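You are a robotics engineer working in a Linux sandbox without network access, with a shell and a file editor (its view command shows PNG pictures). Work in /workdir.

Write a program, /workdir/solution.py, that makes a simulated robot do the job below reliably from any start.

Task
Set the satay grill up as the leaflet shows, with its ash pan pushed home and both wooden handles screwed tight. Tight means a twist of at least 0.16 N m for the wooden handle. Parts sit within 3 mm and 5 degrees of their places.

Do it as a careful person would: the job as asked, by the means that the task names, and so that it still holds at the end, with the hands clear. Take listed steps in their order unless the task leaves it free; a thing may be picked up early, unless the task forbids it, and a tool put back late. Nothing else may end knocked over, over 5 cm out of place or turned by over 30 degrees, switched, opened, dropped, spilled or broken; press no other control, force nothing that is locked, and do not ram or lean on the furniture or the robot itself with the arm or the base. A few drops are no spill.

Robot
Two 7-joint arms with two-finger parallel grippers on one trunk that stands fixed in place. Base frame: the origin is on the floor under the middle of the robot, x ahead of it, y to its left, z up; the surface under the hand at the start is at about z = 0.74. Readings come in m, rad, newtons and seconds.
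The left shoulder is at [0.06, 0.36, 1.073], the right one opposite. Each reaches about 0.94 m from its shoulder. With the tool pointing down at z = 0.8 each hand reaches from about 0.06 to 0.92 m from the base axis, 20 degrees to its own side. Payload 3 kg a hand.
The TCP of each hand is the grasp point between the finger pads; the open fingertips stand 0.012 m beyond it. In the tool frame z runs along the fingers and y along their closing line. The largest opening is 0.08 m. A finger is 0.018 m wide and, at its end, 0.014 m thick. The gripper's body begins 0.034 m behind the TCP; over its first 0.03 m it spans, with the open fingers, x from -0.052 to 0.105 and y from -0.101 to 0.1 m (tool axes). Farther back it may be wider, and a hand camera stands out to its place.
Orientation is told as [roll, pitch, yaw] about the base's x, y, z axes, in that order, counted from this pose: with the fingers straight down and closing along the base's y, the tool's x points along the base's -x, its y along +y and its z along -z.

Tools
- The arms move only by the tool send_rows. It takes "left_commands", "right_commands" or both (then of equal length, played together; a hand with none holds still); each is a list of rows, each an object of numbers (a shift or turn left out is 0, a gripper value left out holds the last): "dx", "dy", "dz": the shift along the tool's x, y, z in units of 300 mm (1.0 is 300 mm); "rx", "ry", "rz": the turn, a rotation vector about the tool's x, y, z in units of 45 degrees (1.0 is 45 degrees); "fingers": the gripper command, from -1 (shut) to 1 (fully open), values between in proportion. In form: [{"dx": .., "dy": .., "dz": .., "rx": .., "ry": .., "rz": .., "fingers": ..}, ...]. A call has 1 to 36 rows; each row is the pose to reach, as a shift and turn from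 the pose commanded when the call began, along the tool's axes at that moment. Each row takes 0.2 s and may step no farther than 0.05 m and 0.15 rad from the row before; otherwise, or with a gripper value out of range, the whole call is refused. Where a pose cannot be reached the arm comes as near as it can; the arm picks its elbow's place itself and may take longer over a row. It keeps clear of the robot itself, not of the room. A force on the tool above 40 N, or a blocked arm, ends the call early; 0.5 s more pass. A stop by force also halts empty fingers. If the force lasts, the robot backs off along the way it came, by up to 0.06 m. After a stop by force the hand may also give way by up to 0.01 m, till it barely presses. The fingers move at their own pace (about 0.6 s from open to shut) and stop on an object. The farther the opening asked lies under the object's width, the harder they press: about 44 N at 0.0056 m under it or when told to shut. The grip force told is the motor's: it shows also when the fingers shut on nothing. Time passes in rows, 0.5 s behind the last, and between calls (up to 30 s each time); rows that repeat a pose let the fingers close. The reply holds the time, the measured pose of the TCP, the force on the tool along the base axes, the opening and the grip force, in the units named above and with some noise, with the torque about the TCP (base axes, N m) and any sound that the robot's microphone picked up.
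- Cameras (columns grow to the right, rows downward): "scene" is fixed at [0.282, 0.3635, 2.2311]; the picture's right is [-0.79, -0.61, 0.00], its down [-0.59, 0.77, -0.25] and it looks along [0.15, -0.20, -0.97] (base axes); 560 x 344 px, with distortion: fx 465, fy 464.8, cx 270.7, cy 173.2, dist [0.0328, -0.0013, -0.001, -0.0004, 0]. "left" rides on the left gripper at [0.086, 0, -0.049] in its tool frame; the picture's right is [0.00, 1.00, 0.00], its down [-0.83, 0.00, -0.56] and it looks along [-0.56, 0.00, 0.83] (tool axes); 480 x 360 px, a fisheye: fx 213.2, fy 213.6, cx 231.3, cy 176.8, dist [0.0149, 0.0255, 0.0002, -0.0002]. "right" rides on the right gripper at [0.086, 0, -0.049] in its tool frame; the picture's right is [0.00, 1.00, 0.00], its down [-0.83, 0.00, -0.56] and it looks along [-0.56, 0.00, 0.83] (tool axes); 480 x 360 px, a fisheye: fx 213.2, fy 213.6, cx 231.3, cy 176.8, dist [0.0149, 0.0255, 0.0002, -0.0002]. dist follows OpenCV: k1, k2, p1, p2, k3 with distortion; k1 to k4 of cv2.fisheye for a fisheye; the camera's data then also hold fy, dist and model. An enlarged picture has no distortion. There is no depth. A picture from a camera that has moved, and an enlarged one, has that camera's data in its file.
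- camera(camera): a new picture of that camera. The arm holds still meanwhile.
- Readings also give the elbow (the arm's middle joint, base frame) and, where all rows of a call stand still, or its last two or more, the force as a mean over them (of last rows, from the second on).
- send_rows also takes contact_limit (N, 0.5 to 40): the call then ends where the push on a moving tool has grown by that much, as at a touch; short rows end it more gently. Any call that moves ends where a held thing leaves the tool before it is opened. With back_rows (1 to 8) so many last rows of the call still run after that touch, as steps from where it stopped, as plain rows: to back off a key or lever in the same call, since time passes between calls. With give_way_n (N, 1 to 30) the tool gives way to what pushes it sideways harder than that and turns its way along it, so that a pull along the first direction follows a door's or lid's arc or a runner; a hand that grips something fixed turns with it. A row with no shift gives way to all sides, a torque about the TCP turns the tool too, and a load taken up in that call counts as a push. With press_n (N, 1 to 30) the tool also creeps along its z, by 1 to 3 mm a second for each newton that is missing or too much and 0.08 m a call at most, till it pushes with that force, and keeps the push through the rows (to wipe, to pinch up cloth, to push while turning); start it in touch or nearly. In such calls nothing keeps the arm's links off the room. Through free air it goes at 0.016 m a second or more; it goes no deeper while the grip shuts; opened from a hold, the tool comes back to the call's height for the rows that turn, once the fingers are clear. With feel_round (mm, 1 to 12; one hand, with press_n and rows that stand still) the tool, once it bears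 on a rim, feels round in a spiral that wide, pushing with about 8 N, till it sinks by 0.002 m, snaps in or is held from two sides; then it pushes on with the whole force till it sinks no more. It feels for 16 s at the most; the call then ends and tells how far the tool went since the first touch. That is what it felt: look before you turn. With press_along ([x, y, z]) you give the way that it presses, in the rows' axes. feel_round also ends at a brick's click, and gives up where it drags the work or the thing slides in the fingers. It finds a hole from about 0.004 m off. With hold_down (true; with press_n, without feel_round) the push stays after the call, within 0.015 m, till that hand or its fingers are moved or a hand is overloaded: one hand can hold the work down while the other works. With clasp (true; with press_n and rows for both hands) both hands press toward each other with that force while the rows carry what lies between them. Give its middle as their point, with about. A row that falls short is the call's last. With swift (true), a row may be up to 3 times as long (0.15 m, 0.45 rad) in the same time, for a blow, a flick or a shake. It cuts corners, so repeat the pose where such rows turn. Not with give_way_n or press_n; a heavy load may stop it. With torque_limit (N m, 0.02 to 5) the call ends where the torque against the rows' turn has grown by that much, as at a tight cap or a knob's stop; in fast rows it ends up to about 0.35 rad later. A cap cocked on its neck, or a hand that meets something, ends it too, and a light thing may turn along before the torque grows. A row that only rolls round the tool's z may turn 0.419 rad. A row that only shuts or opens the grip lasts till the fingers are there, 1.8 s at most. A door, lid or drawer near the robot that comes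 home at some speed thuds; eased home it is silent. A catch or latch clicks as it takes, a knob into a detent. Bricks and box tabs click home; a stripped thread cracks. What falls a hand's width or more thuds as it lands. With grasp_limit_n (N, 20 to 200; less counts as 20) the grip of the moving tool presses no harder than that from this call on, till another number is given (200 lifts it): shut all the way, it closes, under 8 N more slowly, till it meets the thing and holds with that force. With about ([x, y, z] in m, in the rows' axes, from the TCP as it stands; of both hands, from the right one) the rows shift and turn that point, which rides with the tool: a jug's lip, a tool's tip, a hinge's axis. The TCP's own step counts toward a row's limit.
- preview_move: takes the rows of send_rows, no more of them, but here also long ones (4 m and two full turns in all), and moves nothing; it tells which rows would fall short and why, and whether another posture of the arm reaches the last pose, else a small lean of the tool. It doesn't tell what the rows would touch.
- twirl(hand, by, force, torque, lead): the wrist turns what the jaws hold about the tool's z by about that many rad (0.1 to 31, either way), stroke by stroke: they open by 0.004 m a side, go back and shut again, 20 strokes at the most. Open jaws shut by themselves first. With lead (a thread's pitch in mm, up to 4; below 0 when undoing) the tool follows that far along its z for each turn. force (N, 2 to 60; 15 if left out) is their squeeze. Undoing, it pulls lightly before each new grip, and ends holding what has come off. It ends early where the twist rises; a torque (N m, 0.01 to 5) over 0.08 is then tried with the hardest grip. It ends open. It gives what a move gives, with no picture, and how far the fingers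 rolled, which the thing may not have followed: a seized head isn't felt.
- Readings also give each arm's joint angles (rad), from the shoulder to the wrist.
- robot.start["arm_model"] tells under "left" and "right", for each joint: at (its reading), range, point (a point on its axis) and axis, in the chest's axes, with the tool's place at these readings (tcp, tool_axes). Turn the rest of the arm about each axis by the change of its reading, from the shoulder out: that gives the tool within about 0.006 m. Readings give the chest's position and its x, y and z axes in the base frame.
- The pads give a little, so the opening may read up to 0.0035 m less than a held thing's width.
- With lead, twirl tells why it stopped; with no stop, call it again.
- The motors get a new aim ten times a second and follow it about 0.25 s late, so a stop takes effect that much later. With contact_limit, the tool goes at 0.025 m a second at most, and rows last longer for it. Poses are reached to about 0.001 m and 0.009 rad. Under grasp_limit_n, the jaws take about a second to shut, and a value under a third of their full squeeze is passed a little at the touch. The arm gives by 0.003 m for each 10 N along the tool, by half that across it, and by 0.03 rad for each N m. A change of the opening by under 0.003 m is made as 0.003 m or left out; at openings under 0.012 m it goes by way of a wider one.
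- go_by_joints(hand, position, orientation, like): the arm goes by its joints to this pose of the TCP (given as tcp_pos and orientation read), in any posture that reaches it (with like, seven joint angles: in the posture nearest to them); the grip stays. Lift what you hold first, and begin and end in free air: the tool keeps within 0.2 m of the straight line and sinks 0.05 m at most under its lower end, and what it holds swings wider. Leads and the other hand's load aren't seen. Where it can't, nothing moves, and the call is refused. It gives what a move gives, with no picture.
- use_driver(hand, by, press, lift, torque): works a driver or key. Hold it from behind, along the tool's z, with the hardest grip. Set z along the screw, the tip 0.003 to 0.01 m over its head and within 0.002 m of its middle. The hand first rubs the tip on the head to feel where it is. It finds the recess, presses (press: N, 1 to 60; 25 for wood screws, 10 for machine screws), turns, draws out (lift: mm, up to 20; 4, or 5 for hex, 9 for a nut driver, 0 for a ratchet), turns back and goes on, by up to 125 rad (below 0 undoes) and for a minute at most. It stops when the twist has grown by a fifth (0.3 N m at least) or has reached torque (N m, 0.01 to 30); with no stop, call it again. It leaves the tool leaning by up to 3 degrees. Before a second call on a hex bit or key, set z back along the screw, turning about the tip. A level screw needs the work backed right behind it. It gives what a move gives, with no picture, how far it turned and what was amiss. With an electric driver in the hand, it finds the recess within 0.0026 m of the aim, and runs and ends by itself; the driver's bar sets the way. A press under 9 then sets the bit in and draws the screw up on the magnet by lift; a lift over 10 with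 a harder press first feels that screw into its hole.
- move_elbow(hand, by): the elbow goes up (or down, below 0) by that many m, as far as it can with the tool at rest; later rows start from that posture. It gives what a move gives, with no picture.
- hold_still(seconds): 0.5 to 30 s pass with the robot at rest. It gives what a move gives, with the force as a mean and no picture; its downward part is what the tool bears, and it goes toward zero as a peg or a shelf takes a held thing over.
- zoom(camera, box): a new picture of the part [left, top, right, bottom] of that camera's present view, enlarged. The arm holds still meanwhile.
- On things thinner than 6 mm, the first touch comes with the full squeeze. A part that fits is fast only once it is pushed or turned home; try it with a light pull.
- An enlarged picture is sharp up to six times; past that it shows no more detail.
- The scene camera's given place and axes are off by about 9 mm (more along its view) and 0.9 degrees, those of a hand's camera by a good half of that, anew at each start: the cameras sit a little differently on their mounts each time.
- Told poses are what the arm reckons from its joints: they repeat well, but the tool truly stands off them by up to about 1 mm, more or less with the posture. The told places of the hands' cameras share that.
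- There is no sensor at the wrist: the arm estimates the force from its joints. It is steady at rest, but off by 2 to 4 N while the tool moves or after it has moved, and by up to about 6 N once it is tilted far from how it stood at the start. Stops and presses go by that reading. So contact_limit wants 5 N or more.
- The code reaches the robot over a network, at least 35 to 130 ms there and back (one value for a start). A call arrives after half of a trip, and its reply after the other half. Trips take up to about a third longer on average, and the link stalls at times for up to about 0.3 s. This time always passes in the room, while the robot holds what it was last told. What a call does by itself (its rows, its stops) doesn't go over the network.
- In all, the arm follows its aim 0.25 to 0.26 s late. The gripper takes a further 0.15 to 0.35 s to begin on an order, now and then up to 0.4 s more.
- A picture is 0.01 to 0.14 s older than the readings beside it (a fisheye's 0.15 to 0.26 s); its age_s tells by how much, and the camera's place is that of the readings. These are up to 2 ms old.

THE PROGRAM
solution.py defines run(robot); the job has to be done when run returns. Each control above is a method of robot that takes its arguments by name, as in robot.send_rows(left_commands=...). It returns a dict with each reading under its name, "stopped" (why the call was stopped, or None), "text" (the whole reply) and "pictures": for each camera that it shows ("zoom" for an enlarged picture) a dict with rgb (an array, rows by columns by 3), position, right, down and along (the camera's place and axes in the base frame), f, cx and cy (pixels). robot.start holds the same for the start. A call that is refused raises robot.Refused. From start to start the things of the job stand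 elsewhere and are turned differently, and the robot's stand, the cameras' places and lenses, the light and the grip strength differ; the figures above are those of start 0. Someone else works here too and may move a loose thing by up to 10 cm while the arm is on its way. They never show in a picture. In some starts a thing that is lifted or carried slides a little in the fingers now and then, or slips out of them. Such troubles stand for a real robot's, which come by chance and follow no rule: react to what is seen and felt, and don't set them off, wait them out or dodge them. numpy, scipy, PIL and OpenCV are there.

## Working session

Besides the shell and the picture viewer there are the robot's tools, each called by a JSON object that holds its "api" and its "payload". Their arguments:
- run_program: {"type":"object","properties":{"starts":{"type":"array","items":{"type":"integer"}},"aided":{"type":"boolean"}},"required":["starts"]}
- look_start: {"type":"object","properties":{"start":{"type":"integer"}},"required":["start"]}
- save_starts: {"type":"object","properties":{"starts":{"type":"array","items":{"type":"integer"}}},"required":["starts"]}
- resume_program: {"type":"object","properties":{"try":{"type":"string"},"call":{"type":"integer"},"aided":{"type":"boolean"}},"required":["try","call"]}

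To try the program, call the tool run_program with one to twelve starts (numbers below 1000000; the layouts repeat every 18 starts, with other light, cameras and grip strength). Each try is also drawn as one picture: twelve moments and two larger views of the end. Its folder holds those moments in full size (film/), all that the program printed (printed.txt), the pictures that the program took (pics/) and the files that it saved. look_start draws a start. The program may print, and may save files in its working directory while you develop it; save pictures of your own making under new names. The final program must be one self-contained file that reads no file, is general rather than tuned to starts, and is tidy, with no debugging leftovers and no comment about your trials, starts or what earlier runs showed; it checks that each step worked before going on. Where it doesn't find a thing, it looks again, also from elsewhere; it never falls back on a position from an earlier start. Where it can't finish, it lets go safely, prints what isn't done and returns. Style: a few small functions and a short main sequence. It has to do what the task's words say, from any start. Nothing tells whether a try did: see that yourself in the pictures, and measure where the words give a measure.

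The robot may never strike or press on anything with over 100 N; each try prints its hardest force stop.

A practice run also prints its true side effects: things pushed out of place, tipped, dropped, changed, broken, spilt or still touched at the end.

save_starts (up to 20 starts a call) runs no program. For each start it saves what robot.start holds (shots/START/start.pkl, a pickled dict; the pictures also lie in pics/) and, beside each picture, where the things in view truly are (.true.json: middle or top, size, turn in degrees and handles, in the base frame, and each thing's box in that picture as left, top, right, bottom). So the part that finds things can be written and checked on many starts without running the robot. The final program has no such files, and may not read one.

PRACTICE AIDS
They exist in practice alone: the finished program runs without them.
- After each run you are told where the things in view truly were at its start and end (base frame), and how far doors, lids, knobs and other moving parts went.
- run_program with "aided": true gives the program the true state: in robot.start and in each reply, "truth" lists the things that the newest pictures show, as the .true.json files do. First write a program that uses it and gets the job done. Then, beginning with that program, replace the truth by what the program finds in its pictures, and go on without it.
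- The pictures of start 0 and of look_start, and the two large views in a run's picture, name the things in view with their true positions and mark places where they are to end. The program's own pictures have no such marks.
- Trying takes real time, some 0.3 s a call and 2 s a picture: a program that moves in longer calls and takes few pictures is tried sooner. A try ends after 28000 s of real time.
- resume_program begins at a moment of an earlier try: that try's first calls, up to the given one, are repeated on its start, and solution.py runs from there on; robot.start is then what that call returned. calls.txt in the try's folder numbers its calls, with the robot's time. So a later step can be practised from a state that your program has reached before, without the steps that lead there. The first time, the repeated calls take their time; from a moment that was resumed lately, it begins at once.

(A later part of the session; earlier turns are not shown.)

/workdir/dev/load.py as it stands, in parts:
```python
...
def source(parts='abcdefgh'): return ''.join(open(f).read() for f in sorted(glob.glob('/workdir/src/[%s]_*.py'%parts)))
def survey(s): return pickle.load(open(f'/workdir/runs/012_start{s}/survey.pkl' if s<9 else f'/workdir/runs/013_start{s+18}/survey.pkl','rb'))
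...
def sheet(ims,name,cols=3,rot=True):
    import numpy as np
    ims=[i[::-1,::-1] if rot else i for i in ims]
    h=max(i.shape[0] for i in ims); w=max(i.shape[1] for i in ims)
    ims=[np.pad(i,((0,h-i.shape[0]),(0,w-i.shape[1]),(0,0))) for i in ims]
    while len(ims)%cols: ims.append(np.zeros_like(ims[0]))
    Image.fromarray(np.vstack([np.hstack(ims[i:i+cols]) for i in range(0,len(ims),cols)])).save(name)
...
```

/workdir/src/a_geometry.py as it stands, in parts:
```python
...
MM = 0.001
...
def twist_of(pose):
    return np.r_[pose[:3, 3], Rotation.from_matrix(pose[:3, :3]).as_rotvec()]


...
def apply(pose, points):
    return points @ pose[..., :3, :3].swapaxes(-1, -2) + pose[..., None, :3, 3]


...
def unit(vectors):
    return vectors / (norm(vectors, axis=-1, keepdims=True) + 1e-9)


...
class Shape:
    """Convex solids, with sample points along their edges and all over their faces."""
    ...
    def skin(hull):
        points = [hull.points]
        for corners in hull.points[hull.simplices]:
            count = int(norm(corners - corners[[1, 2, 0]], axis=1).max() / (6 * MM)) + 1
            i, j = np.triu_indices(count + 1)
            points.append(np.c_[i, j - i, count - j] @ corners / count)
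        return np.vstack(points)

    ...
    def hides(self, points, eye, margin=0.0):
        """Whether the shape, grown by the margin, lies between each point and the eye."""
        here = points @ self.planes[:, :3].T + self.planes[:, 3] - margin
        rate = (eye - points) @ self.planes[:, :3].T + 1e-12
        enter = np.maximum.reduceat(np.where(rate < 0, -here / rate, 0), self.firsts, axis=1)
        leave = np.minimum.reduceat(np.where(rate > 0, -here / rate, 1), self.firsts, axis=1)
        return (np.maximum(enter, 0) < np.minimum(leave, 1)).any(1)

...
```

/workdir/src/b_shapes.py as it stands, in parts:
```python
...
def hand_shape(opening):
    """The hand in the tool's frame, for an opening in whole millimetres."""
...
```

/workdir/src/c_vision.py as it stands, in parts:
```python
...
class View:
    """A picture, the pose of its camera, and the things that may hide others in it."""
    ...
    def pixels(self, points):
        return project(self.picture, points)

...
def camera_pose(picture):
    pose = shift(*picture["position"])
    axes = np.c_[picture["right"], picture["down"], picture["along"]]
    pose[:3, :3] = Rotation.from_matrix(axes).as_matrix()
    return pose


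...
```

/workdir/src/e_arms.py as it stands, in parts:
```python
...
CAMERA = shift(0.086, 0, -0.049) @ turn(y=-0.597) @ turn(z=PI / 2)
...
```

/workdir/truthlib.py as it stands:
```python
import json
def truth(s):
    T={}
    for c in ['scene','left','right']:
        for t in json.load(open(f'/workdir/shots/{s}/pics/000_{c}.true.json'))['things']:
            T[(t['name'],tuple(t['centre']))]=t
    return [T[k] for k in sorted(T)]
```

```bash
cd /workdir && cat dev/t_col.py dev/lay.py dev/dims.py; ls runs runs/012_start0 pics; cat shots/0/pics/*scene.true.json | head -80
```

```text
exec(open('/workdir/dev/load.py').read()); exec(source('abce'))
from collections import defaultdict
F=defaultdict(list); tabs=[]
for s in range(18):
    D=[v for v in survey(s) if v['tag']!='leaflet']; T=all_truth(D)
    if s==0:
        a,b=D[-2],D[-1]; print('repeat',(twist_of(inv(a['tool'])@b['tool'])*1000).round(2),(twist_of(inv(camera_pose(a['pic']))@camera_pose(b['pic']))*1000).round(2))
        for v in D: print((twist_of(inv(v['tool']@CAMERA)@camera_pose(v['pic']))*1000).round(1))
    for v in D:
        if v['tag']=='park': continue
        V=View(v['pic']); img=np.log(cv2.GaussianBlur(v['pic']['rgb'].astype(np.float32),(0,0),0.8)+8)
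        lab=np.zeros(img.shape[:2],np.int32); Ci=inv(V.pose)
        g=[t for t in T if t[0]=='grill'][0][2]
        q=np.array([[g[0,3]+x,g[1,3]+y,0.74] for x in np.arange(-.27,.15,.004) for y in np.arange(-.6,.6,.004)]); px=V.pixels(apply(Ci,q)); px=px[V.inside(px)].astype(int); lab[px[:,1],px[:,0]]=99
        for k,(n,S,P) in sorted(enumerate(T),key=lambda e:-norm(e[1][2][:3,3]-V.pose[:3,3])):
            for so in S.solids: cv2.fillConvexPoly(lab,cv2.convexHull(V.pixels(apply(Ci@P,so)).astype(np.int32)),k+1)
        lab[:, :][np.hypot(*(np.mgrid[:360,:480]-np.array([v['pic']['cy'],v['pic']['cx']])[:,None,None]))>215]=0; lab[215:]=0
        t=np.median(img[lab==99],0); tabs.append(np.r_[t[0]-t[1],t[2]-t[1],t[1]]); rel=img-t
        f=np.stack([rel[...,0]-rel[...,1],rel[...,2]-rel[...,1],rel[...,1]],-1)
        F['table'].append(f[(lab==99)&(cv2.dilate(((lab>0)&(lab<99)).astype(np.uint8),np.ones((7,7)))==0)][::20])
        for k,(n,S,P) in enumerate(T): F[n].append(f[cv2.erode((lab==k+1).astype(np.uint8),np.ones((3,3) if n in('bar','block') else (5,5)))>0][::2])
print('table abs',np.percentile(tabs,[0,50,100],axis=0).round(2))
im=np.zeros((800,1400,3),np.uint8)
cols=dict(table=(255,255,0),grill=(128,128,128),pan=(255,255,255),bar=(255,0,255),grate=(0,160,0),log=(0,255,0),handle=(255,0,0),block=(255,128,0),pot=(0,0,255),lid=(0,200,255),shield=(0,128,128))
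for n in F:
    X=np.vstack(F[n]); print(n,len(X),np.percentile(X,[3,25,50,75,97],axis=0).T.round(2).tolist())
    for x in X[np.random.default_rng(0).choice(len(X),2500)]:
        cv2.circle(im,(int(100+x[1]*350),int(450-x[0]*350)),1,cols[n],-1); cv2.circle(im,(int(800+x[1]*350),int(200-x[2]*220)),1,cols[n],-1)
Image.fromarray(im).save('pics/a.png')
import sys; sys.path.insert(0,'/workdir')
exec(open('/workdir/src/a_geometry.py').read())
from truthlib import truth
from PIL import Image
SL,SR=np.array([0.06,0.36]),np.array([0.06,-0.36])
ims=[]
for s in range(18):
    T=truth(s); g=[t for t in T if t['name']=='satay grill'][0]
    G=flat(*g['centre'][:2],0.74,g['yaw']*DEG)@shift(y=0.0295)
    rev=abs(g['yaw']+90)>90
    G2=G@turn(z=PI) if rev else G
    P=lambda x,y: apply(G2,np.array([x,y,0])*MM)[:2]
    print(s,'G',G[:2,3].round(3),g['yaw'],'L: ring %.2f stud %.2f mid %.2f log %.2f shield %.2f | R: ring %.2f stud %.2f mid %.2f Lstud %.2f'%(*[norm(P(*p)-SL) for p in [(138,-88),(-197,0),(0,0),(71,0),(0,54)]],*[norm(P(*p)-SR) for p in [(138,-88),(197,0),(0,0),(-197,0)]]), '| far', [(t['name'].split()[-1],round(float(min(norm(t['centre'][:2]-SL),norm(t['centre'][:2]-SR))),2)) for t in T if min(norm(t['centre'][:2]-SL),norm(t['centre'][:2]-SR))>0.76])
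    im=np.full((330,480,3),255,np.uint8); px=lambda p:(int(240-p[1]*300),int(330-(p[0]-0.1)*330*0.91))
    for t in T:
        sz=t['size'] if 'handle' not in t['name'] else [0.053,0.032]
        M=flat(*t['centre'][:2],0,t['yaw']*DEG); c=apply(M,np.array([[1,1,0],[1,-1,0],[-1,-1,0],[-1,1,0]])*[sz[0]/2,sz[1]/2,0])
        if 'grill' in t['name']:
            for b in ([140,52],[212,14]): cv2.polylines(im,[np.array([px(p) for p in apply(G,np.array([[1,1,0],[1,-1,0],[-1,-1,0],[-1,1,0]])*[b[0]*MM,b[1]*MM,0])])],True,(0,0,0),2)
            cv2.circle(im,px(apply(G,np.array([0.138,-0.088,0]))),9,(0,0,0),2)
        else:
            col={'pan':(120,120,120),'pot':(0,0,255),'lid':(0,180,255),'log':(60,60,60),'grate':(0,120,0),'bar':(200,0,200),'block':(150,80,0),'shield':(150,150,0),'handle':(255,0,0)}.get(t['name'].split()[-1],(0,200,200))
            cv2.polylines(im,[np.array([px(p) for p in c])],True,col,2)
            if 'handle' in t['name']: cv2.line(im,px(M[:3,3]),px(apply(M,np.array([0.05,0,0]))),col,1)
            if 'pan' in t['name']: cv2.line(im,px(M[:3,3]),px(apply(M,np.array([0,-0.08,0]))),col,2)
    for S in (SL,SR): cv2.circle(im,px(S),int(0.79*300),(200,200,200),1)
    cv2.putText(im,str(s),(5,25),0,0.9,(255,0,0),2); ims.append(im)
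ims+=[ims[0]*0]*2
Image.fromarray(np.vstack([np.hstack(ims[i:i+4]) for i in range(0,20,4)])).save('pics/lay.png')
import sys,pickle,time; sys.path.insert(0,'/workdir')
exec(open('/workdir/src/a_geometry.py').read()+open('/workdir/src/c_vision.py').read())
from PIL import Image
def grill(d):
    g=d.__getitem__
    W,T,L,H=g('W'),g('T'),g('L'),g('H')
    tooth=lambda a,b: prism((L-T,L),[(a,H),(b,H),(b,g('ch')),(b-g('cw'),g('top')),(a+g('cw'),g('top')),(a,g('ch'))])
    ring=[s+(g('rx'),-g('ry'),0) for s in tube((g('ri0'),g('rf')),(g('ri1'),g('rt')),(g('ro'),g('rt')),(g('ro'),g('rf')))+[lathe((g('ro'),g('rb')),(g('ro'),g('rf')))]]
    return [box((-L,L),(-W,W),(g('f0'),g('f1'))), box((T-L,L-T),(W-T,W),(g('f1'),H)), box((-g('sx'),g('sx')),(-W,T-W),(g('sz'),H)),
      *mirrored(box((g('sx'),L-T),(-W,T-W),(g('f1'),H)), box((L-T,L),(-W,W),(g('f1'),H)), tooth(-W,-g('n1')),tooth(-g('n0'),g('n0')),tooth(g('n1'),W),
        box((g('sx'),g('sx')+T),(T-W,W-T),(g('f1'),g('dz'))), box((g('lx'),L-T),(T-W,W-T),(g('lz')-4,g('lz'))),
        box((L,g('ux')),(-g('uw'),g('uw')),(g('u0'),g('u1'))), lathe((g('sr'),g('u1')),(g('sr'),g('st')-1.2),(g('sr')-1,g('st')),sides=range(0,32,2))+(g('stx'),0,0),
        *mirrored(box((g('gx0'),g('gx1')),(g('gy0'),g('gy1')),(0,g('f0'))),signs=(1,-1,1)),
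        prism((g('cx0'),g('cx1')),[(g('cy0'),g('cz0')),(g('cy1'),g('cz0')),(g('cy1'),g('cz1')),(g('cy0'),g('cz1')-10)])),
      box((g('bx0'),L),(-W-8,-W),(g('rb'),g('rf'))), *ring]
DG=dict(W=51.5,T=3,L=140,H=105,ch=113,cw=2.5,top=117,rx=138.5,ry=88,ri0=27,ri1=28.5,ro=31.5,rf=57,rt=71,rb=54,f0=30,f1=33,sx=93,sz=55,n0=24,n1=36,dz=62,lx=129.5,lz=62,ux=212,uw=14,u0=76,u1=80,sr=4,st=94,stx=198,gx0=120,gx1=136,gy0=36,gy1=51,cx0=108,cx1=130,cy0=57,cy1=60,cz0=65,cz1=106,bx0=119)
def draw(view,shape,pose,blocks=()):
    im=view.picture['rgb'].copy(); im=cv2.resize(im,None,fx=1,fy=1)
    M=inv(view.pose)@pose; s=shape.outline(inv(M)[:3,3]); P=apply(M,shape.points[s]); P=P[~view.hidden(P,blocks,0.001)]
    for u,v in view.pixels(P):
        if abs(u)<2000 and abs(v)<2000: cv2.circle(im,(int(round(u*16)),int(round(v*16))),14,(255,0,255),-1,cv2.LINE_AA,4)
    return im
def sheet(ims,name,cols=3,rot=True):
    ims=[i[::-1,::-1] if rot else i for i in ims]
    h=max(i.shape[0] for i in ims); w=max(i.shape[1] for i in ims)
    ims=[np.pad(i,((0,h-i.shape[0]),(0,w-i.shape[1]),(0,0))) for i in ims]
    while len(ims)%cols: ims.append(np.zeros_like(ims[0]))
    Image.fromarray(np.vstack([np.hstack(ims[i:i+cols]) for i in range(0,len(ims),cols)])).save(name)
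def fit_dims(make,D,fixed,views,poses,step=3,iters=4,cam=(1.0,0.2),sig=1.5):
    """views' poses nudged each; dims by moving edge points with the faces' planes"""
    keys=[k for k in D if k not in fixed]; D=dict(D); S=np.array([cam[0]*MM]*3+[cam[1]*DEG]*3)
    for it in range(iters):
        sh=Shape(make(D),step); width=[2.5,1.5,1.0,0.8,0.8,0.8][it]
        moves=[]
        for k in keys:
            s2=Shape(make({**D,k:D[k]+0.02}),step)
            F=lambda s: np.c_[s.points,0.002*(s.one+s.two)]
            dd,ii=cKDTree(F(s2)).query(F(sh)); mv=(s2.points[ii]-sh.points)/0.02; mv[dd>0.1*MM]=0; moves.append(mv)
        moves=np.array(moves); n=len(keys)+6*len(views); PK=[];OF=[];SL=[]
        for j,(v,pose) in enumerate(zip(views,poses)):
            placing=lambda x,v: inv(v.pose@nudge(x*S))@pose
            st,sl=edge_profiles(sh,v,placing,np.zeros(6),(),7)
            M=placing(np.zeros(6),v); s=sh.outline(inv(M)[:3,3]); s=s[v.inside(v.pixels(apply(M,sh.points[s])))]; s=s[~v.hidden(apply(M,sh.points[s]),(),MM)]
            px=v.pixels(apply(M,sh.points[s])); al=v.pixels(apply(M,sh.points[s]+0.1*MM*sh.tangents[s]))-px; al/=norm(al,axis=1,keepdims=True)+1e-9; ac=al[:,::-1]*(1,-1)
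            J=np.zeros((len(s),n)); J[:,len(keys)+6*j:len(keys)+6*j+6]=sl
            for i in range(len(keys)): J[:,i]=((v.pixels(apply(M,sh.points[s]+0.05*moves[i][s]))-px)*ac).sum(1)/0.05*sig
            pk,of=edge_peaks(st); PK.append(pk);OF.append(of+np.arange(-7,8));SL.append(J)
        pk,of,J=map(np.vstack,(PK,OF,SL)); ch=np.zeros(n)
        for _ in range(8):
            w=pk*np.exp(-0.5*((of-(J@ch)[:,None])/width)**2); A=J.T@(J*w.sum(1)[:,None])+8*np.eye(n); ch=np.linalg.solve(A,J.T@(w*of).sum(1))
        for i,k in enumerate(keys): D[k]+=ch[i]*sig
        for j,v in enumerate(views): v.fix=v.fix@nudge(ch[len(keys)+6*j:][:6]*S)
        print('share',(w.max(1)>0.25).mean().round(3))
    sd=np.sqrt(np.diag(inv(A)))*sig
    print(' '.join(f'{k}={D[k]:.2f}({sd[i]:.2f})' for i,k in enumerate(keys)))
    return D
def load0():
    S=pickle.load(open('/workdir/runs/005_start0/survey.pkl','rb')); he=np.load('/workdir/dev/he.npy'); V=[]
    for h,_,p in S:
        if 'model' not in p:
            v=View(p,h); v.fix=nudge(he[:6] if h=='left' else he[6:]); V.append(v)
    return V
if __name__=='__main__':
    V=load0(); t=time.time(); sh=Shape(grill(DG),3); print(time.time()-t,len(sh.points),len(sh.cloud),len(sh.planes))
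    G=flat(0.715,0.1008,0.741,-PI/2); vs=[V[i] for i in (0,1,2,3,4,5,6,7,8,9,20,21,22,23)]
    for v in vs:
        S=np.array([MM]*3+[0.2*DEG]*3); t=time.time()
        x,q=fit(sh,[v],lambda x,v: inv(v.pose@nudge(x*S))@G,6); v.fix=v.fix@nudge(x*S); print(x.round(1),round(q,2),round(time.time()-t,2),round(v.grain,3))
    D=fit_dims(grill,DG,('ux','top'),vs,[G]*len(vs),iters=5)
    sh=Shape(grill(D),3)
    sheet([draw(V[i],sh,G) for i in (0,2,3,8,20,22)],'/workdir/pics/m.png')
pics:
a.png
b.png
lay.png
m.png
scenes0.png
scenes1.png

runs:
002_start0
003_start0
004_start0
005_start0
006_start8
007_start8
008_start6
009_start6
010_start6
011_start6
012_start0
012_start1
012_start2
012_start3
012_start4
012_start5
012_start6
012_start7
012_start8
013_start27
013_start28
013_start29
013_start30
013_start31
013_start32
013_start33
013_start34
013_start35

runs/012_start0:
calls.txt
film
film.png
pics
printed.txt
solution.py
survey.pkl
{"time_s": 0.0, "things": [{"name": "satay grill", "centre": [0.686, 0.1, 0.798], "size": [0.424, 0.18, 0.117], "yaw": -90.0, "tilt": 0, "foot_top_z": [0.74, 0.857], "box": [188, 93, 273, 163]}, {"name": "ash pan", "centre": [0.508, 0.099, 0.752], "size": [0.196, 0.123, 0.024], "yaw": -84.0, "tilt": 0, "foot_top_z": [0.74, 0.764], "box": [250, 154, 292, 217]}, {"name": "fire grate", "centre": [0.668, 0.404, 0.757], "size": [0.268, 0.093, 0.034], "yaw": 1.0, "tilt": 0, "foot_top_z": [0.74, 0.774], "box": [131, 195, 213, 266]}, {"name": "charcoal log", "centre": [0.488, 0.344, 0.757], "size": [0.1, 0.039, 0.034], "yaw": -89.0, "tilt": 0, "foot_top_z": [0.74, 0.774], "box": [212, 232, 240, 265]}, {"name": "skewer bar", "centre": [0.828, 0.066, 0.749], "size": [0.306, 0.018, 0.018], "yaw": 89.0, "tilt": 0, "foot_top_z": [0.74, 0.758], "box": [168, 88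, 230, 156]}, {"name": "charcoal log", "centre": [0.559, 0.283, 0.757], "size": [0.1, 0.039, 0.034], "yaw": -106.0, "tilt": 0, "foot_top_z": [0.74, 0.774]}, {"name": "skewer bar", "centre": [0.676, -0.196, 0.749], "size": [0.306, 0.018, 0.018], "yaw": -173.0, "tilt": 0, "foot_top_z": [0.74, 0.758], "box": [242, 70, 321, 115]}, {"name": "wind shield", "centre": [0.618, 0.548, 0.788], "size": [0.25, 0.004, 0.08], "yaw": -23.0, "tilt": 0, "foot_top_z": [0.748, 0.828], "box": [128, 238, 171, 313]}, {"name": "basting pot", "centre": [0.504, -0.063, 0.764], "size": [0.052, 0.052, 0.048], "yaw": -172.0, "tilt": 0, "foot_top_z": [0.74, 0.788], "box": [290, 139, 306, 158]}, {"name": "basting pot lid", "centre": [0.482, -0.29, 0.755], "size": [0.053, 0.053, 0.03], "yaw": 123.0, "tilt": 0, "foot_top_z": [0.74, 0.77], "box": [334, 96, 350, 111]}, {"name": "wooden handle", "centre": [0.649, -0.412, 0.756], "size": [0.032, 0.032, 0.053], "yaw": -153.0, "tilt": 90, "foot_top_z": [0.74, 0.772]}, {"name": "wooden handle", "centre": [0.665, -0.328, 0.756], "size": [0.032, 0.032, 0.053], "yaw": -154.0, "tilt": 90, "foot_top_z": [0.74, 0.772], "box": [301, 61, 313, 70]}, {"name": "slotted block", "centre": [0.618, 0.548, 0.753], "size": [0.044, 0.16, 0.026], "yaw": -113.0, "tilt": 0, "foot_top_z": [0.74, 0.766], "box": [135, 250, 171, 303]}]}
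```

View /workdir/start0/pics/000_scene.png

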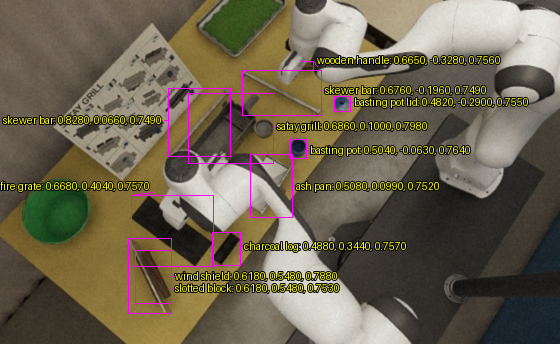

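```bash
cd /workdir && cat > /tmp/v.py <<'E'
exec(open('/workdir/dev/load.py').read())
D=[v for v in survey(4) if v['tag'] not in('leaflet','again')]
sheet([v['pic']['rgb'] for v in D],'pics/a.png',3)
E
python /tmp/v.py
```

```text
(no output)
```

View /workdir/pics/a.png

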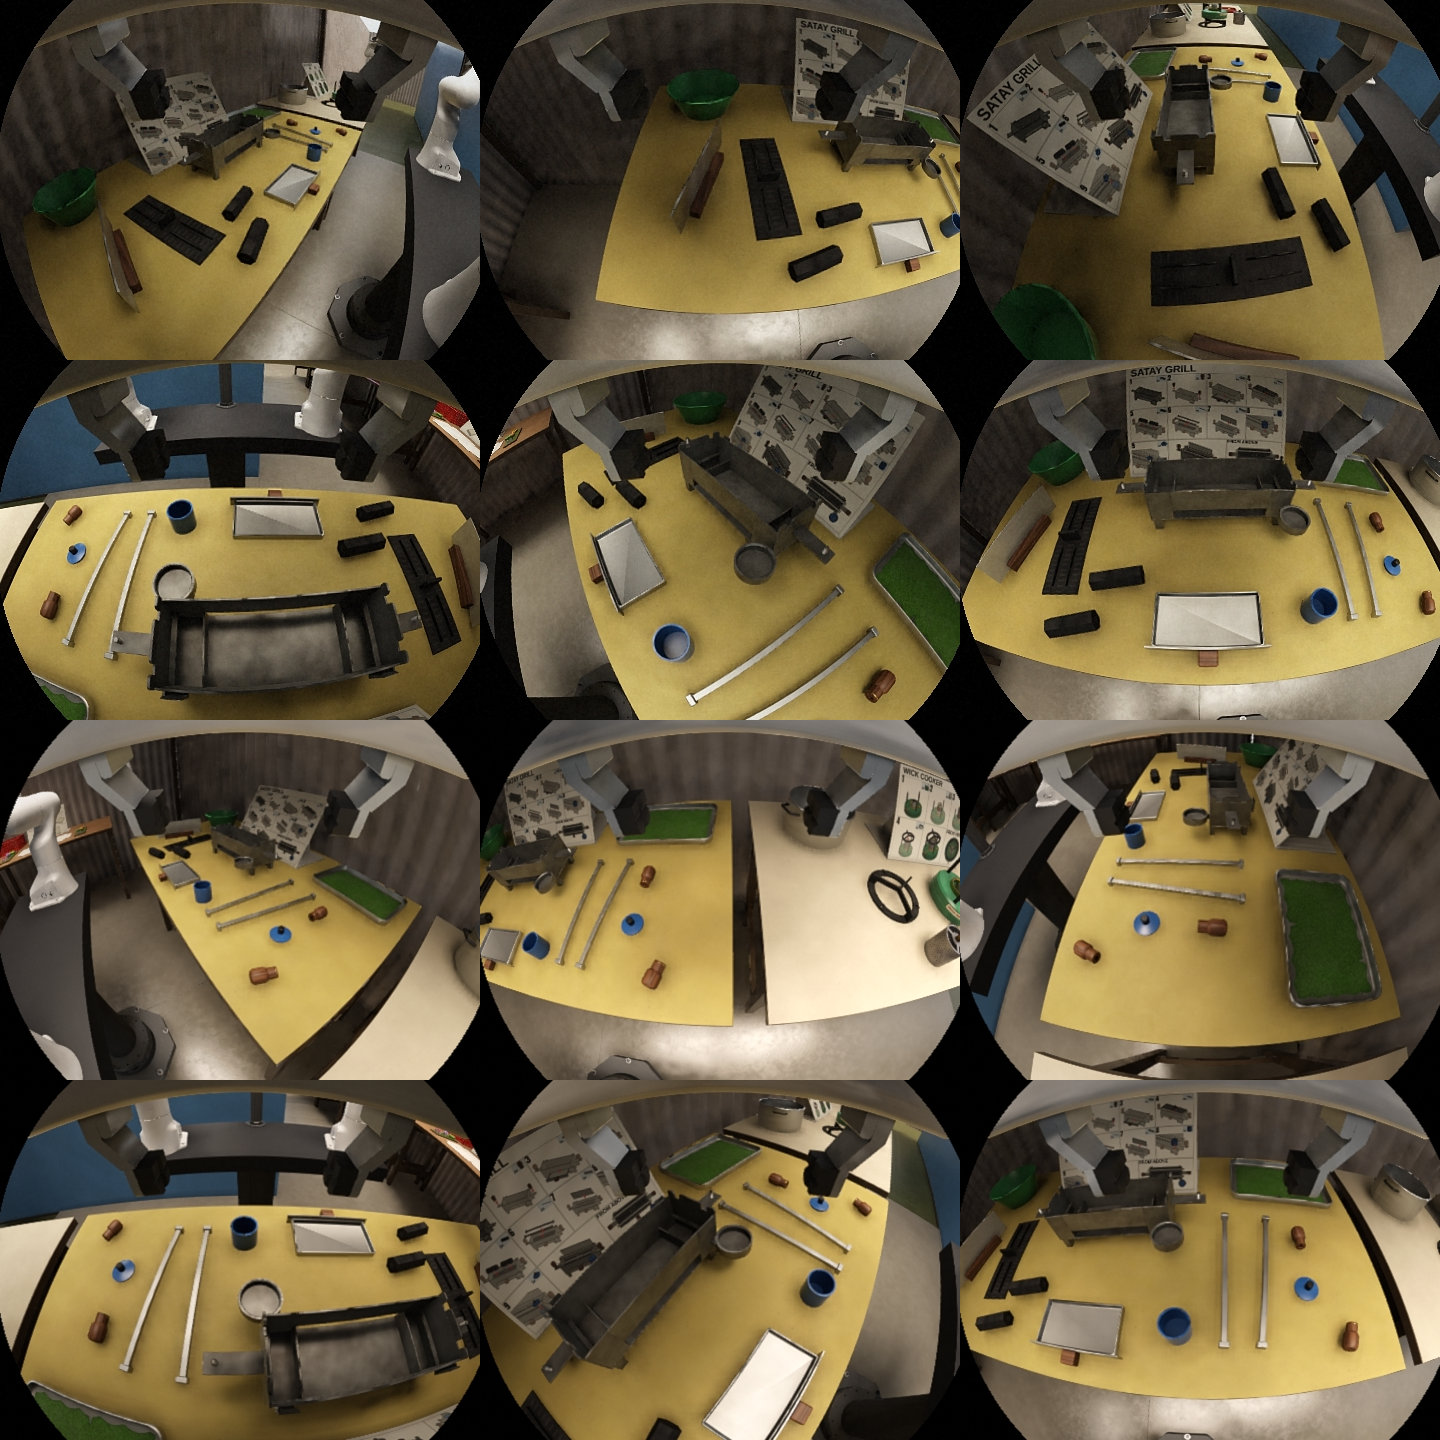

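View /workdir/pics/lay.png

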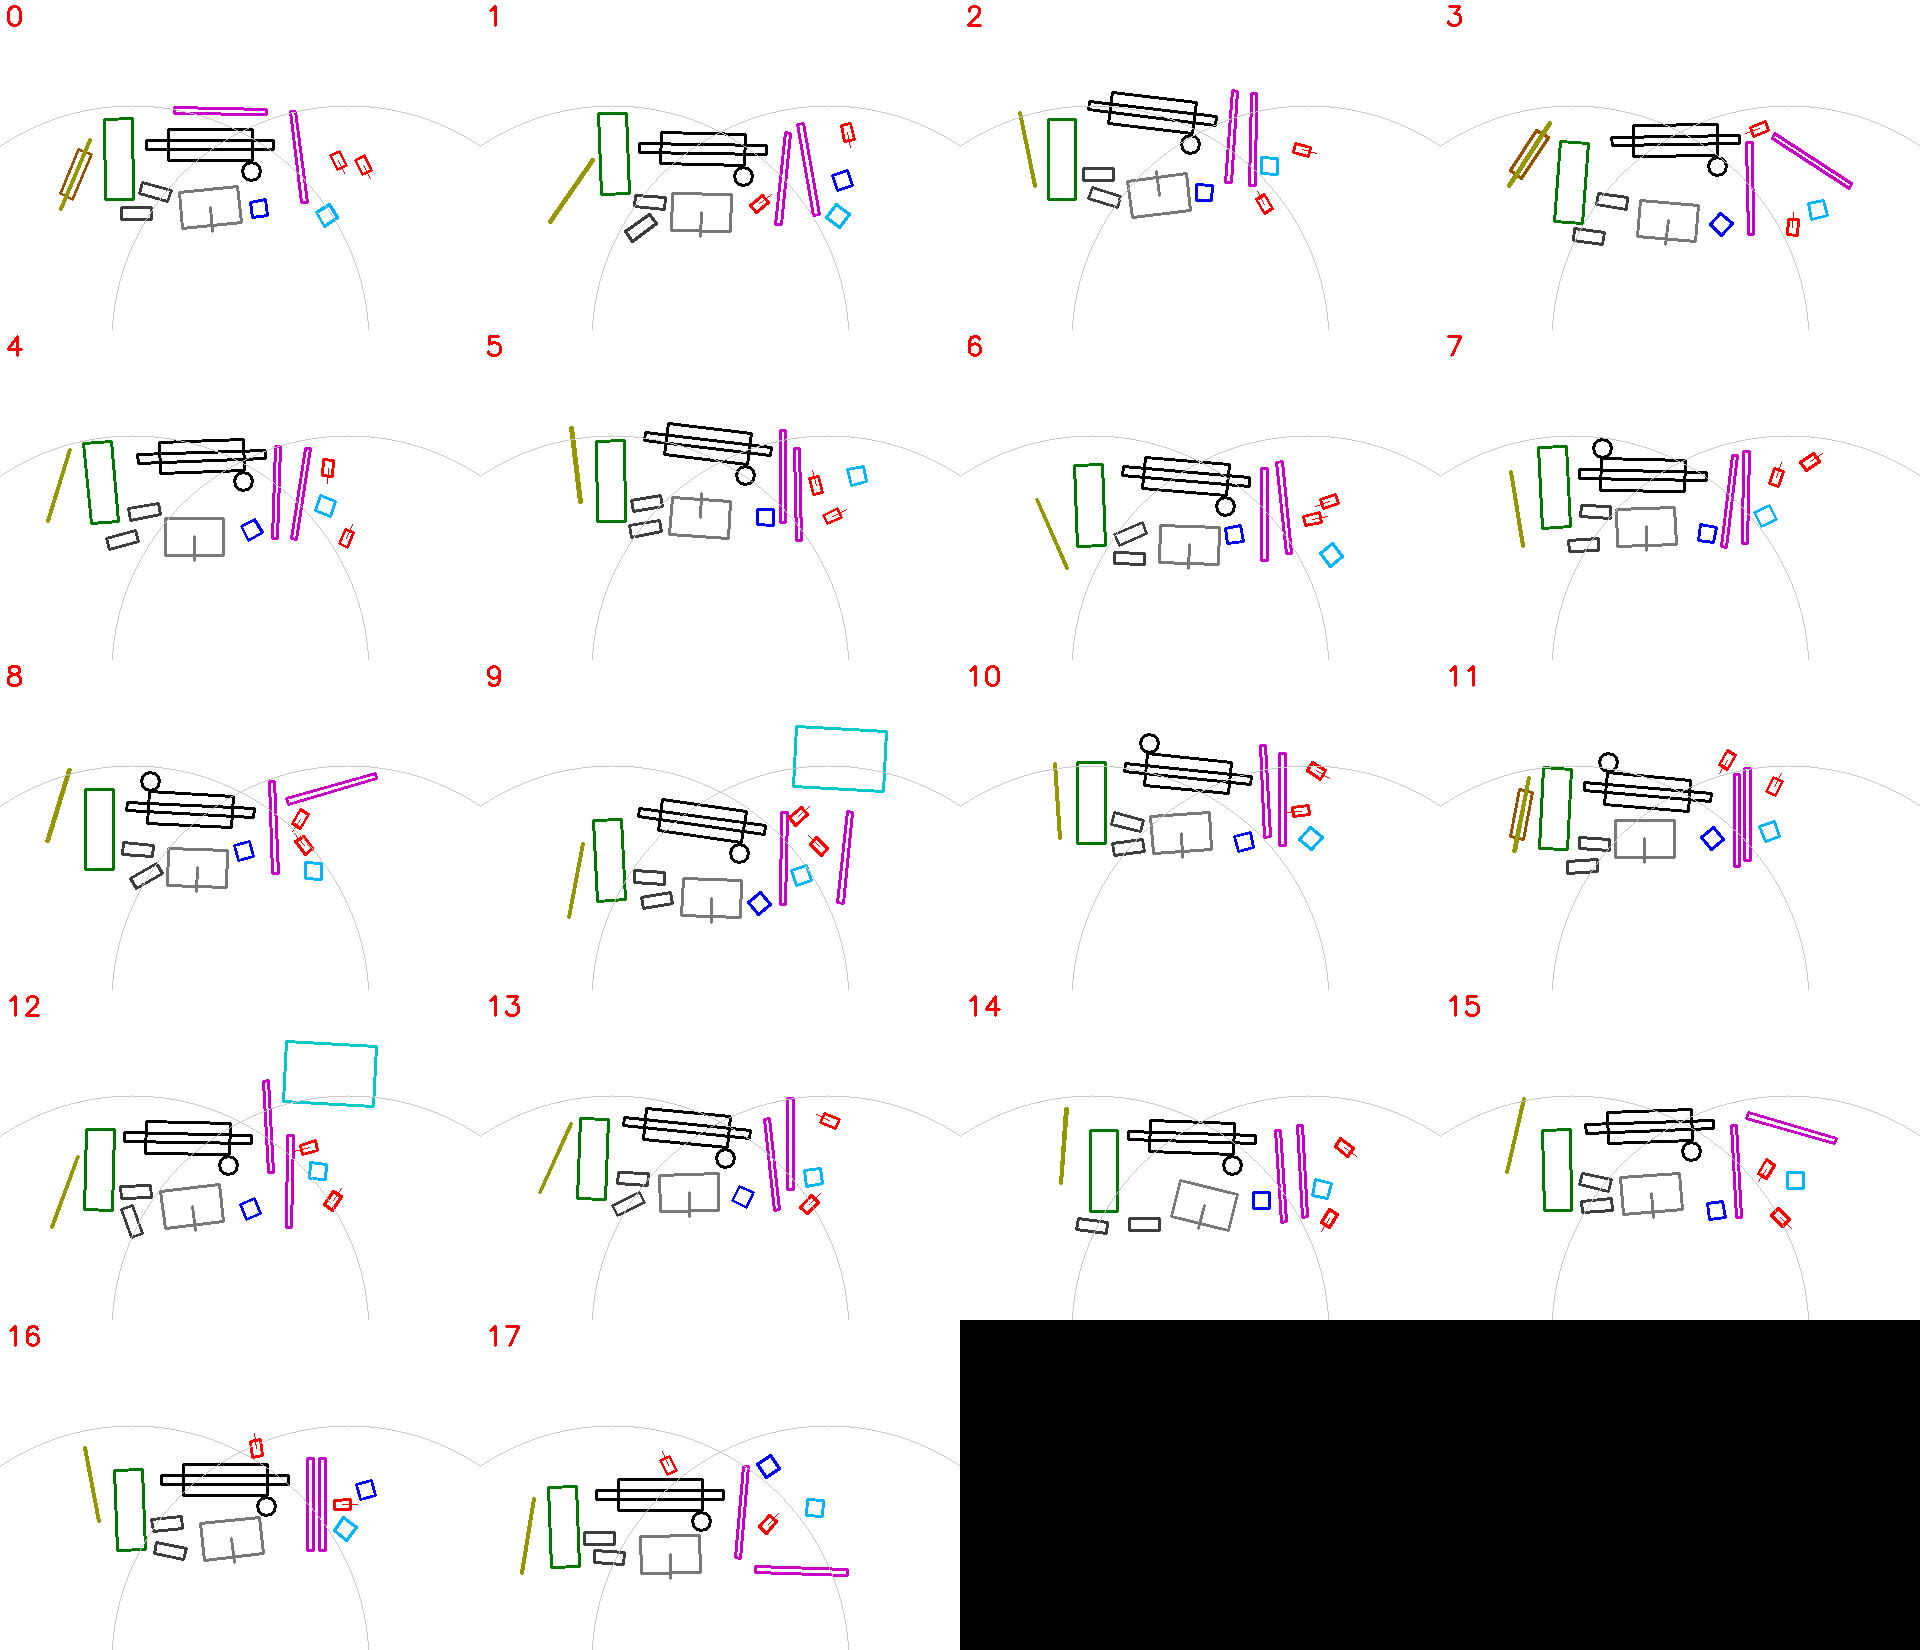

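```bash
cd /workdir && cat > /tmp/t1.py <<'E'
exec(open('/workdir/dev/load.py').read()); exec(source('abce'))
import sys
TABLE=0.74; CELL=3*MM; CORNER=np.array([0.2,-0.8]); 
GRID=np.stack(np.meshgrid(np.arange(330),np.arange(600),indexing='ij'),-1)*CELL+CORNER
def ramp(v,a,b): return np.clip((v-a)/(b-a),0,1)
def silhouette(view,things,grow):
    mask=np.zeros(view.image.shape[:2],np.uint8)
    for shape,pose in things:
        for cloud in shape.solids:
            P=apply(inv(view.pose)@pose,Shape.skin(ConvexHull(cloud)))
            P=P[P[:,2]>0]
            if len(P)>2: cv2.fillConvexPoly(mask,cv2.convexHull(view.pixels(P).round().astype(np.int32)),1)
    return cv2.dilate(mask,np.ones((2*grow+1,)*2))>0
def prep(v):
    view=View(v['pic'],v['hand'])
    p=v['pic']; rows,cols=np.mgrid[:360,:480]
    hand=hand_shape(80)
    view.usable=(np.hypot(cols-p['cx'],rows-p['cy'])<230)
    log=np.log(cv2.GaussianBlur(p['rgb'].astype(np.float32),(0,0),0.8)+8)
    tint=log-log[...,1:2]*(1,0,1)
    return view,tint
ims=[]
for s in map(int,sys.argv[1:]):
    D=[v for v in survey(s) if v['tag'] not in('leaflet','again')]
    t=time.time()
    for v in D[1:3]+D[7:8]:
        view,tint=prep(v)
        hand=hand_shape(80)
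        m=silhouette(view,[(hand,v['tool'])],0)
        im=v['pic']['rgb'].copy(); 
        eye=CAMERA[:3,3]
        rr,cc=np.mgrid[0:360:4,0:480:4]; xy=np.stack([(cc-v['pic']['cx'])/213,(rr-v['pic']['cy'])/213],-1).reshape(-1,2); a=norm(xy,axis=1,keepdims=True); a2=a/(1+0.015*a*a+0.025*a**4)
        P=np.c_[unit(xy)*np.sin(a2),np.cos(a2)]*0.3
        h=hand.hides(apply(CAMERA,P),eye,0.001).reshape(rr.shape)
        im[rr[h],cc[h]]=(255,0,255); im[~view.usable]//=2
        ims.append(im)
sheet(ims,'pics/a.png',3)
E
python /tmp/t1.py 0 7
```

```text
(no output)
```

View /workdir/pics/a.png

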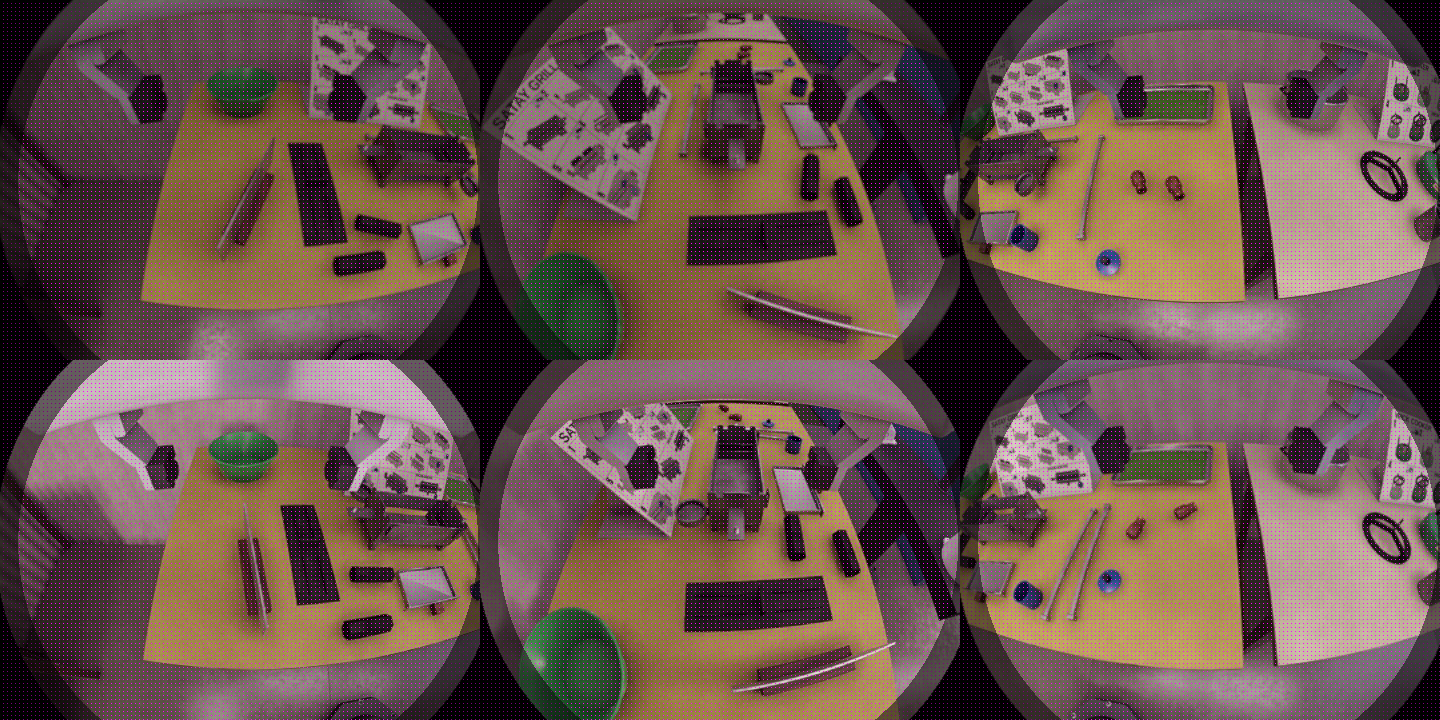

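```bash
cd /workdir && python - <<'E'
p='src/a_geometry.py'; s=open(p).read()
s=s.replace("""-here / rate, 1), self.firsts, axis=1)
        return (np.maximum(enter, 0) < np.minimum(leave, 1)).any(1)""","""-here / rate, 2), self.firsts, axis=1)
        return ((enter.clip(0) < leave) & (leave < 1)).any(1)""")
open(p,'w').write(s)
E
python /tmp/t1.py 0 7
```

```text
(no output)
```

View /workdir/pics/a.png

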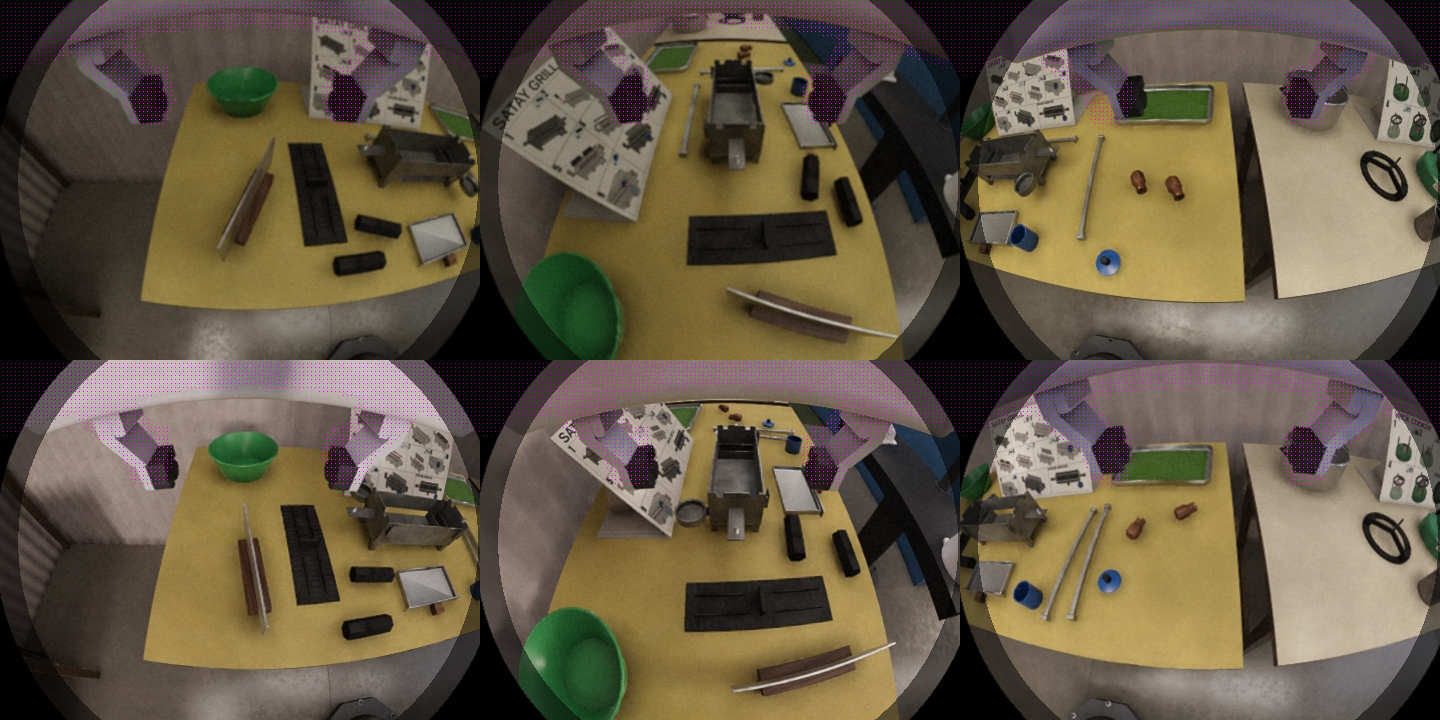

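```bash
cd /workdir && cat > /tmp/t2.py <<'E'
exec(open('/workdir/dev/load.py').read()); exec(source('abce'))
np.set_printoptions(suppress=True,linewidth=200)
for s in range(0,18,2):
    D=[v for v in survey(s) if v['tag'] not in('leaflet',)]
    for h in('left','right'):
        X=np.array([twist_of(inv(v['tool']@CAMERA)@camera_pose(v['pic']))*1000 for v in D if v['hand']==h]); p=[v['pic'] for v in D if v['hand']==h][0]
        print(s,h,X.mean(0).round(1),X.std(0).round(1),[round(p[k],1) for k in('f','cx','cy')])
v=survey(0)[1]; print(v['tool'].round(5), v['pic']['position'],v['pic']['right'],v['pic']['along'])
E
python /tmp/t2.py
```

```text
0 left [-0.1 -0.1  0.  -0.  -0.2  1. ] [0.3 0.1 0.3 0.6 0.6 0.4] [213.2, 231.3, 176.8]
0 right [ 0.  -0.3 -0.1  0.2 -1.   1.2] [0.6 0.4 0.4 0.9 1.  0.6] [213.2, 231.3, 176.8]
2 left [-0.1 -0.  -0.2  0.4  0.  -0.5] [0.2 0.4 0.2 1.2 0.6 1. ] [213.2, 231.3, 176.8]
2 right [-0.3  0.3  0.2  0.7 -0.2 -0.6] [0.7 0.8 0.6 1.  0.9 1.2] [213.2, 231.3, 176.8]
4 left [ 0.1  0.  -0.  -0.2 -0.3  0.6] [0.3 0.3 0.2 0.7 0.7 0.8] [213.2, 231.3, 176.8]
4 right [ 0.2 -0.4 -0.1 -0.  -0.7  0.3] [0.4 0.5 0.3 0.8 0.9 0.8] [213.2, 231.3, 176.8]
6 left [-0.  -0.   0.1 -0.5  0.1 -0.1] [0.2 0.2 0.3 0.4 1.  0.6] [213.2, 231.3, 176.8]
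6 right [-0.3 -1.   0.2 -0.3 -0.2 -0.5] [0.6 0.5 0.4 0.4 0.5 0.4] [213.2, 231.3, 176.8]
8 left [-0.   0.   0.  -0.4 -0.4  0.3] [0.1 0.1 0.3 1.2 1.1 1.1] [213.2, 231.3, 176.8]
8 right [ 0.6 -0.  -0.  -0.5 -0.5  0.2] [0.7 0.5 0.3 1.3 1.1 0.7] [213.2, 231.3, 176.8]
10 left [-0.1 -0.  -0.2 -0.1  0.5 -0.5] [0.2 0.2 0.2 1.  0.6 0.7] [213.2, 231.3, 176.8]
10 right [-0.5 -0.2  0.  -0.1 -0.6 -0.5] [0.8 0.5 0.4 0.9 0.6 1.1] [213.2, 231.3, 176.8]
12 left [-0.1  0.1 -0.1 -0.5 -0.   0.3] [0.3 0.2 0.1 1.2 1.  1. ] [213.2, 231.3, 176.8]
12 right [ 0.4 -0.3 -0.2 -0.6 -0.8  0.3] [0.7 0.6 0.4 1.2 1.2 0.4] [213.2, 231.3, 176.8]
14 left [-0.2  0.   0.  -0.5  1.5 -1.3] [0.3 0.1 0.2 1.4 0.9 0.9] [213.2, 231.3, 176.8]
14 right [ 0.4 -0.   0.1 -0.6  0.6 -1.8] [0.5 0.4 0.2 1.5 1.7 0.7] [213.2, 231.3, 176.8]
16 left [-0.2  0.1 -0.  -0.3 -0.5  1.2] [0.1 0.3 0.3 0.8 0.7 0.8] [213.2, 231.3, 176.8]
16 right [ 0.3  0.4  0.3 -0.3 -0.4  1. ] [0.8 0.6 0.5 0.8 1.  0.4] [213.2, 231.3, 176.8]
[[-0.99998 -0.00399 -0.00501  0.5    ]
 [-0.004    0.99999  0.00198  0.5502 ]
 [ 0.005    0.002   -0.99999  1.0796 ]
 [ 0.       0.       0.       1.     ]] [0.4141 0.5497 1.1293] [-0.0024  1.      0.0025] [ 0.5578  0.0034 -0.8299]
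```

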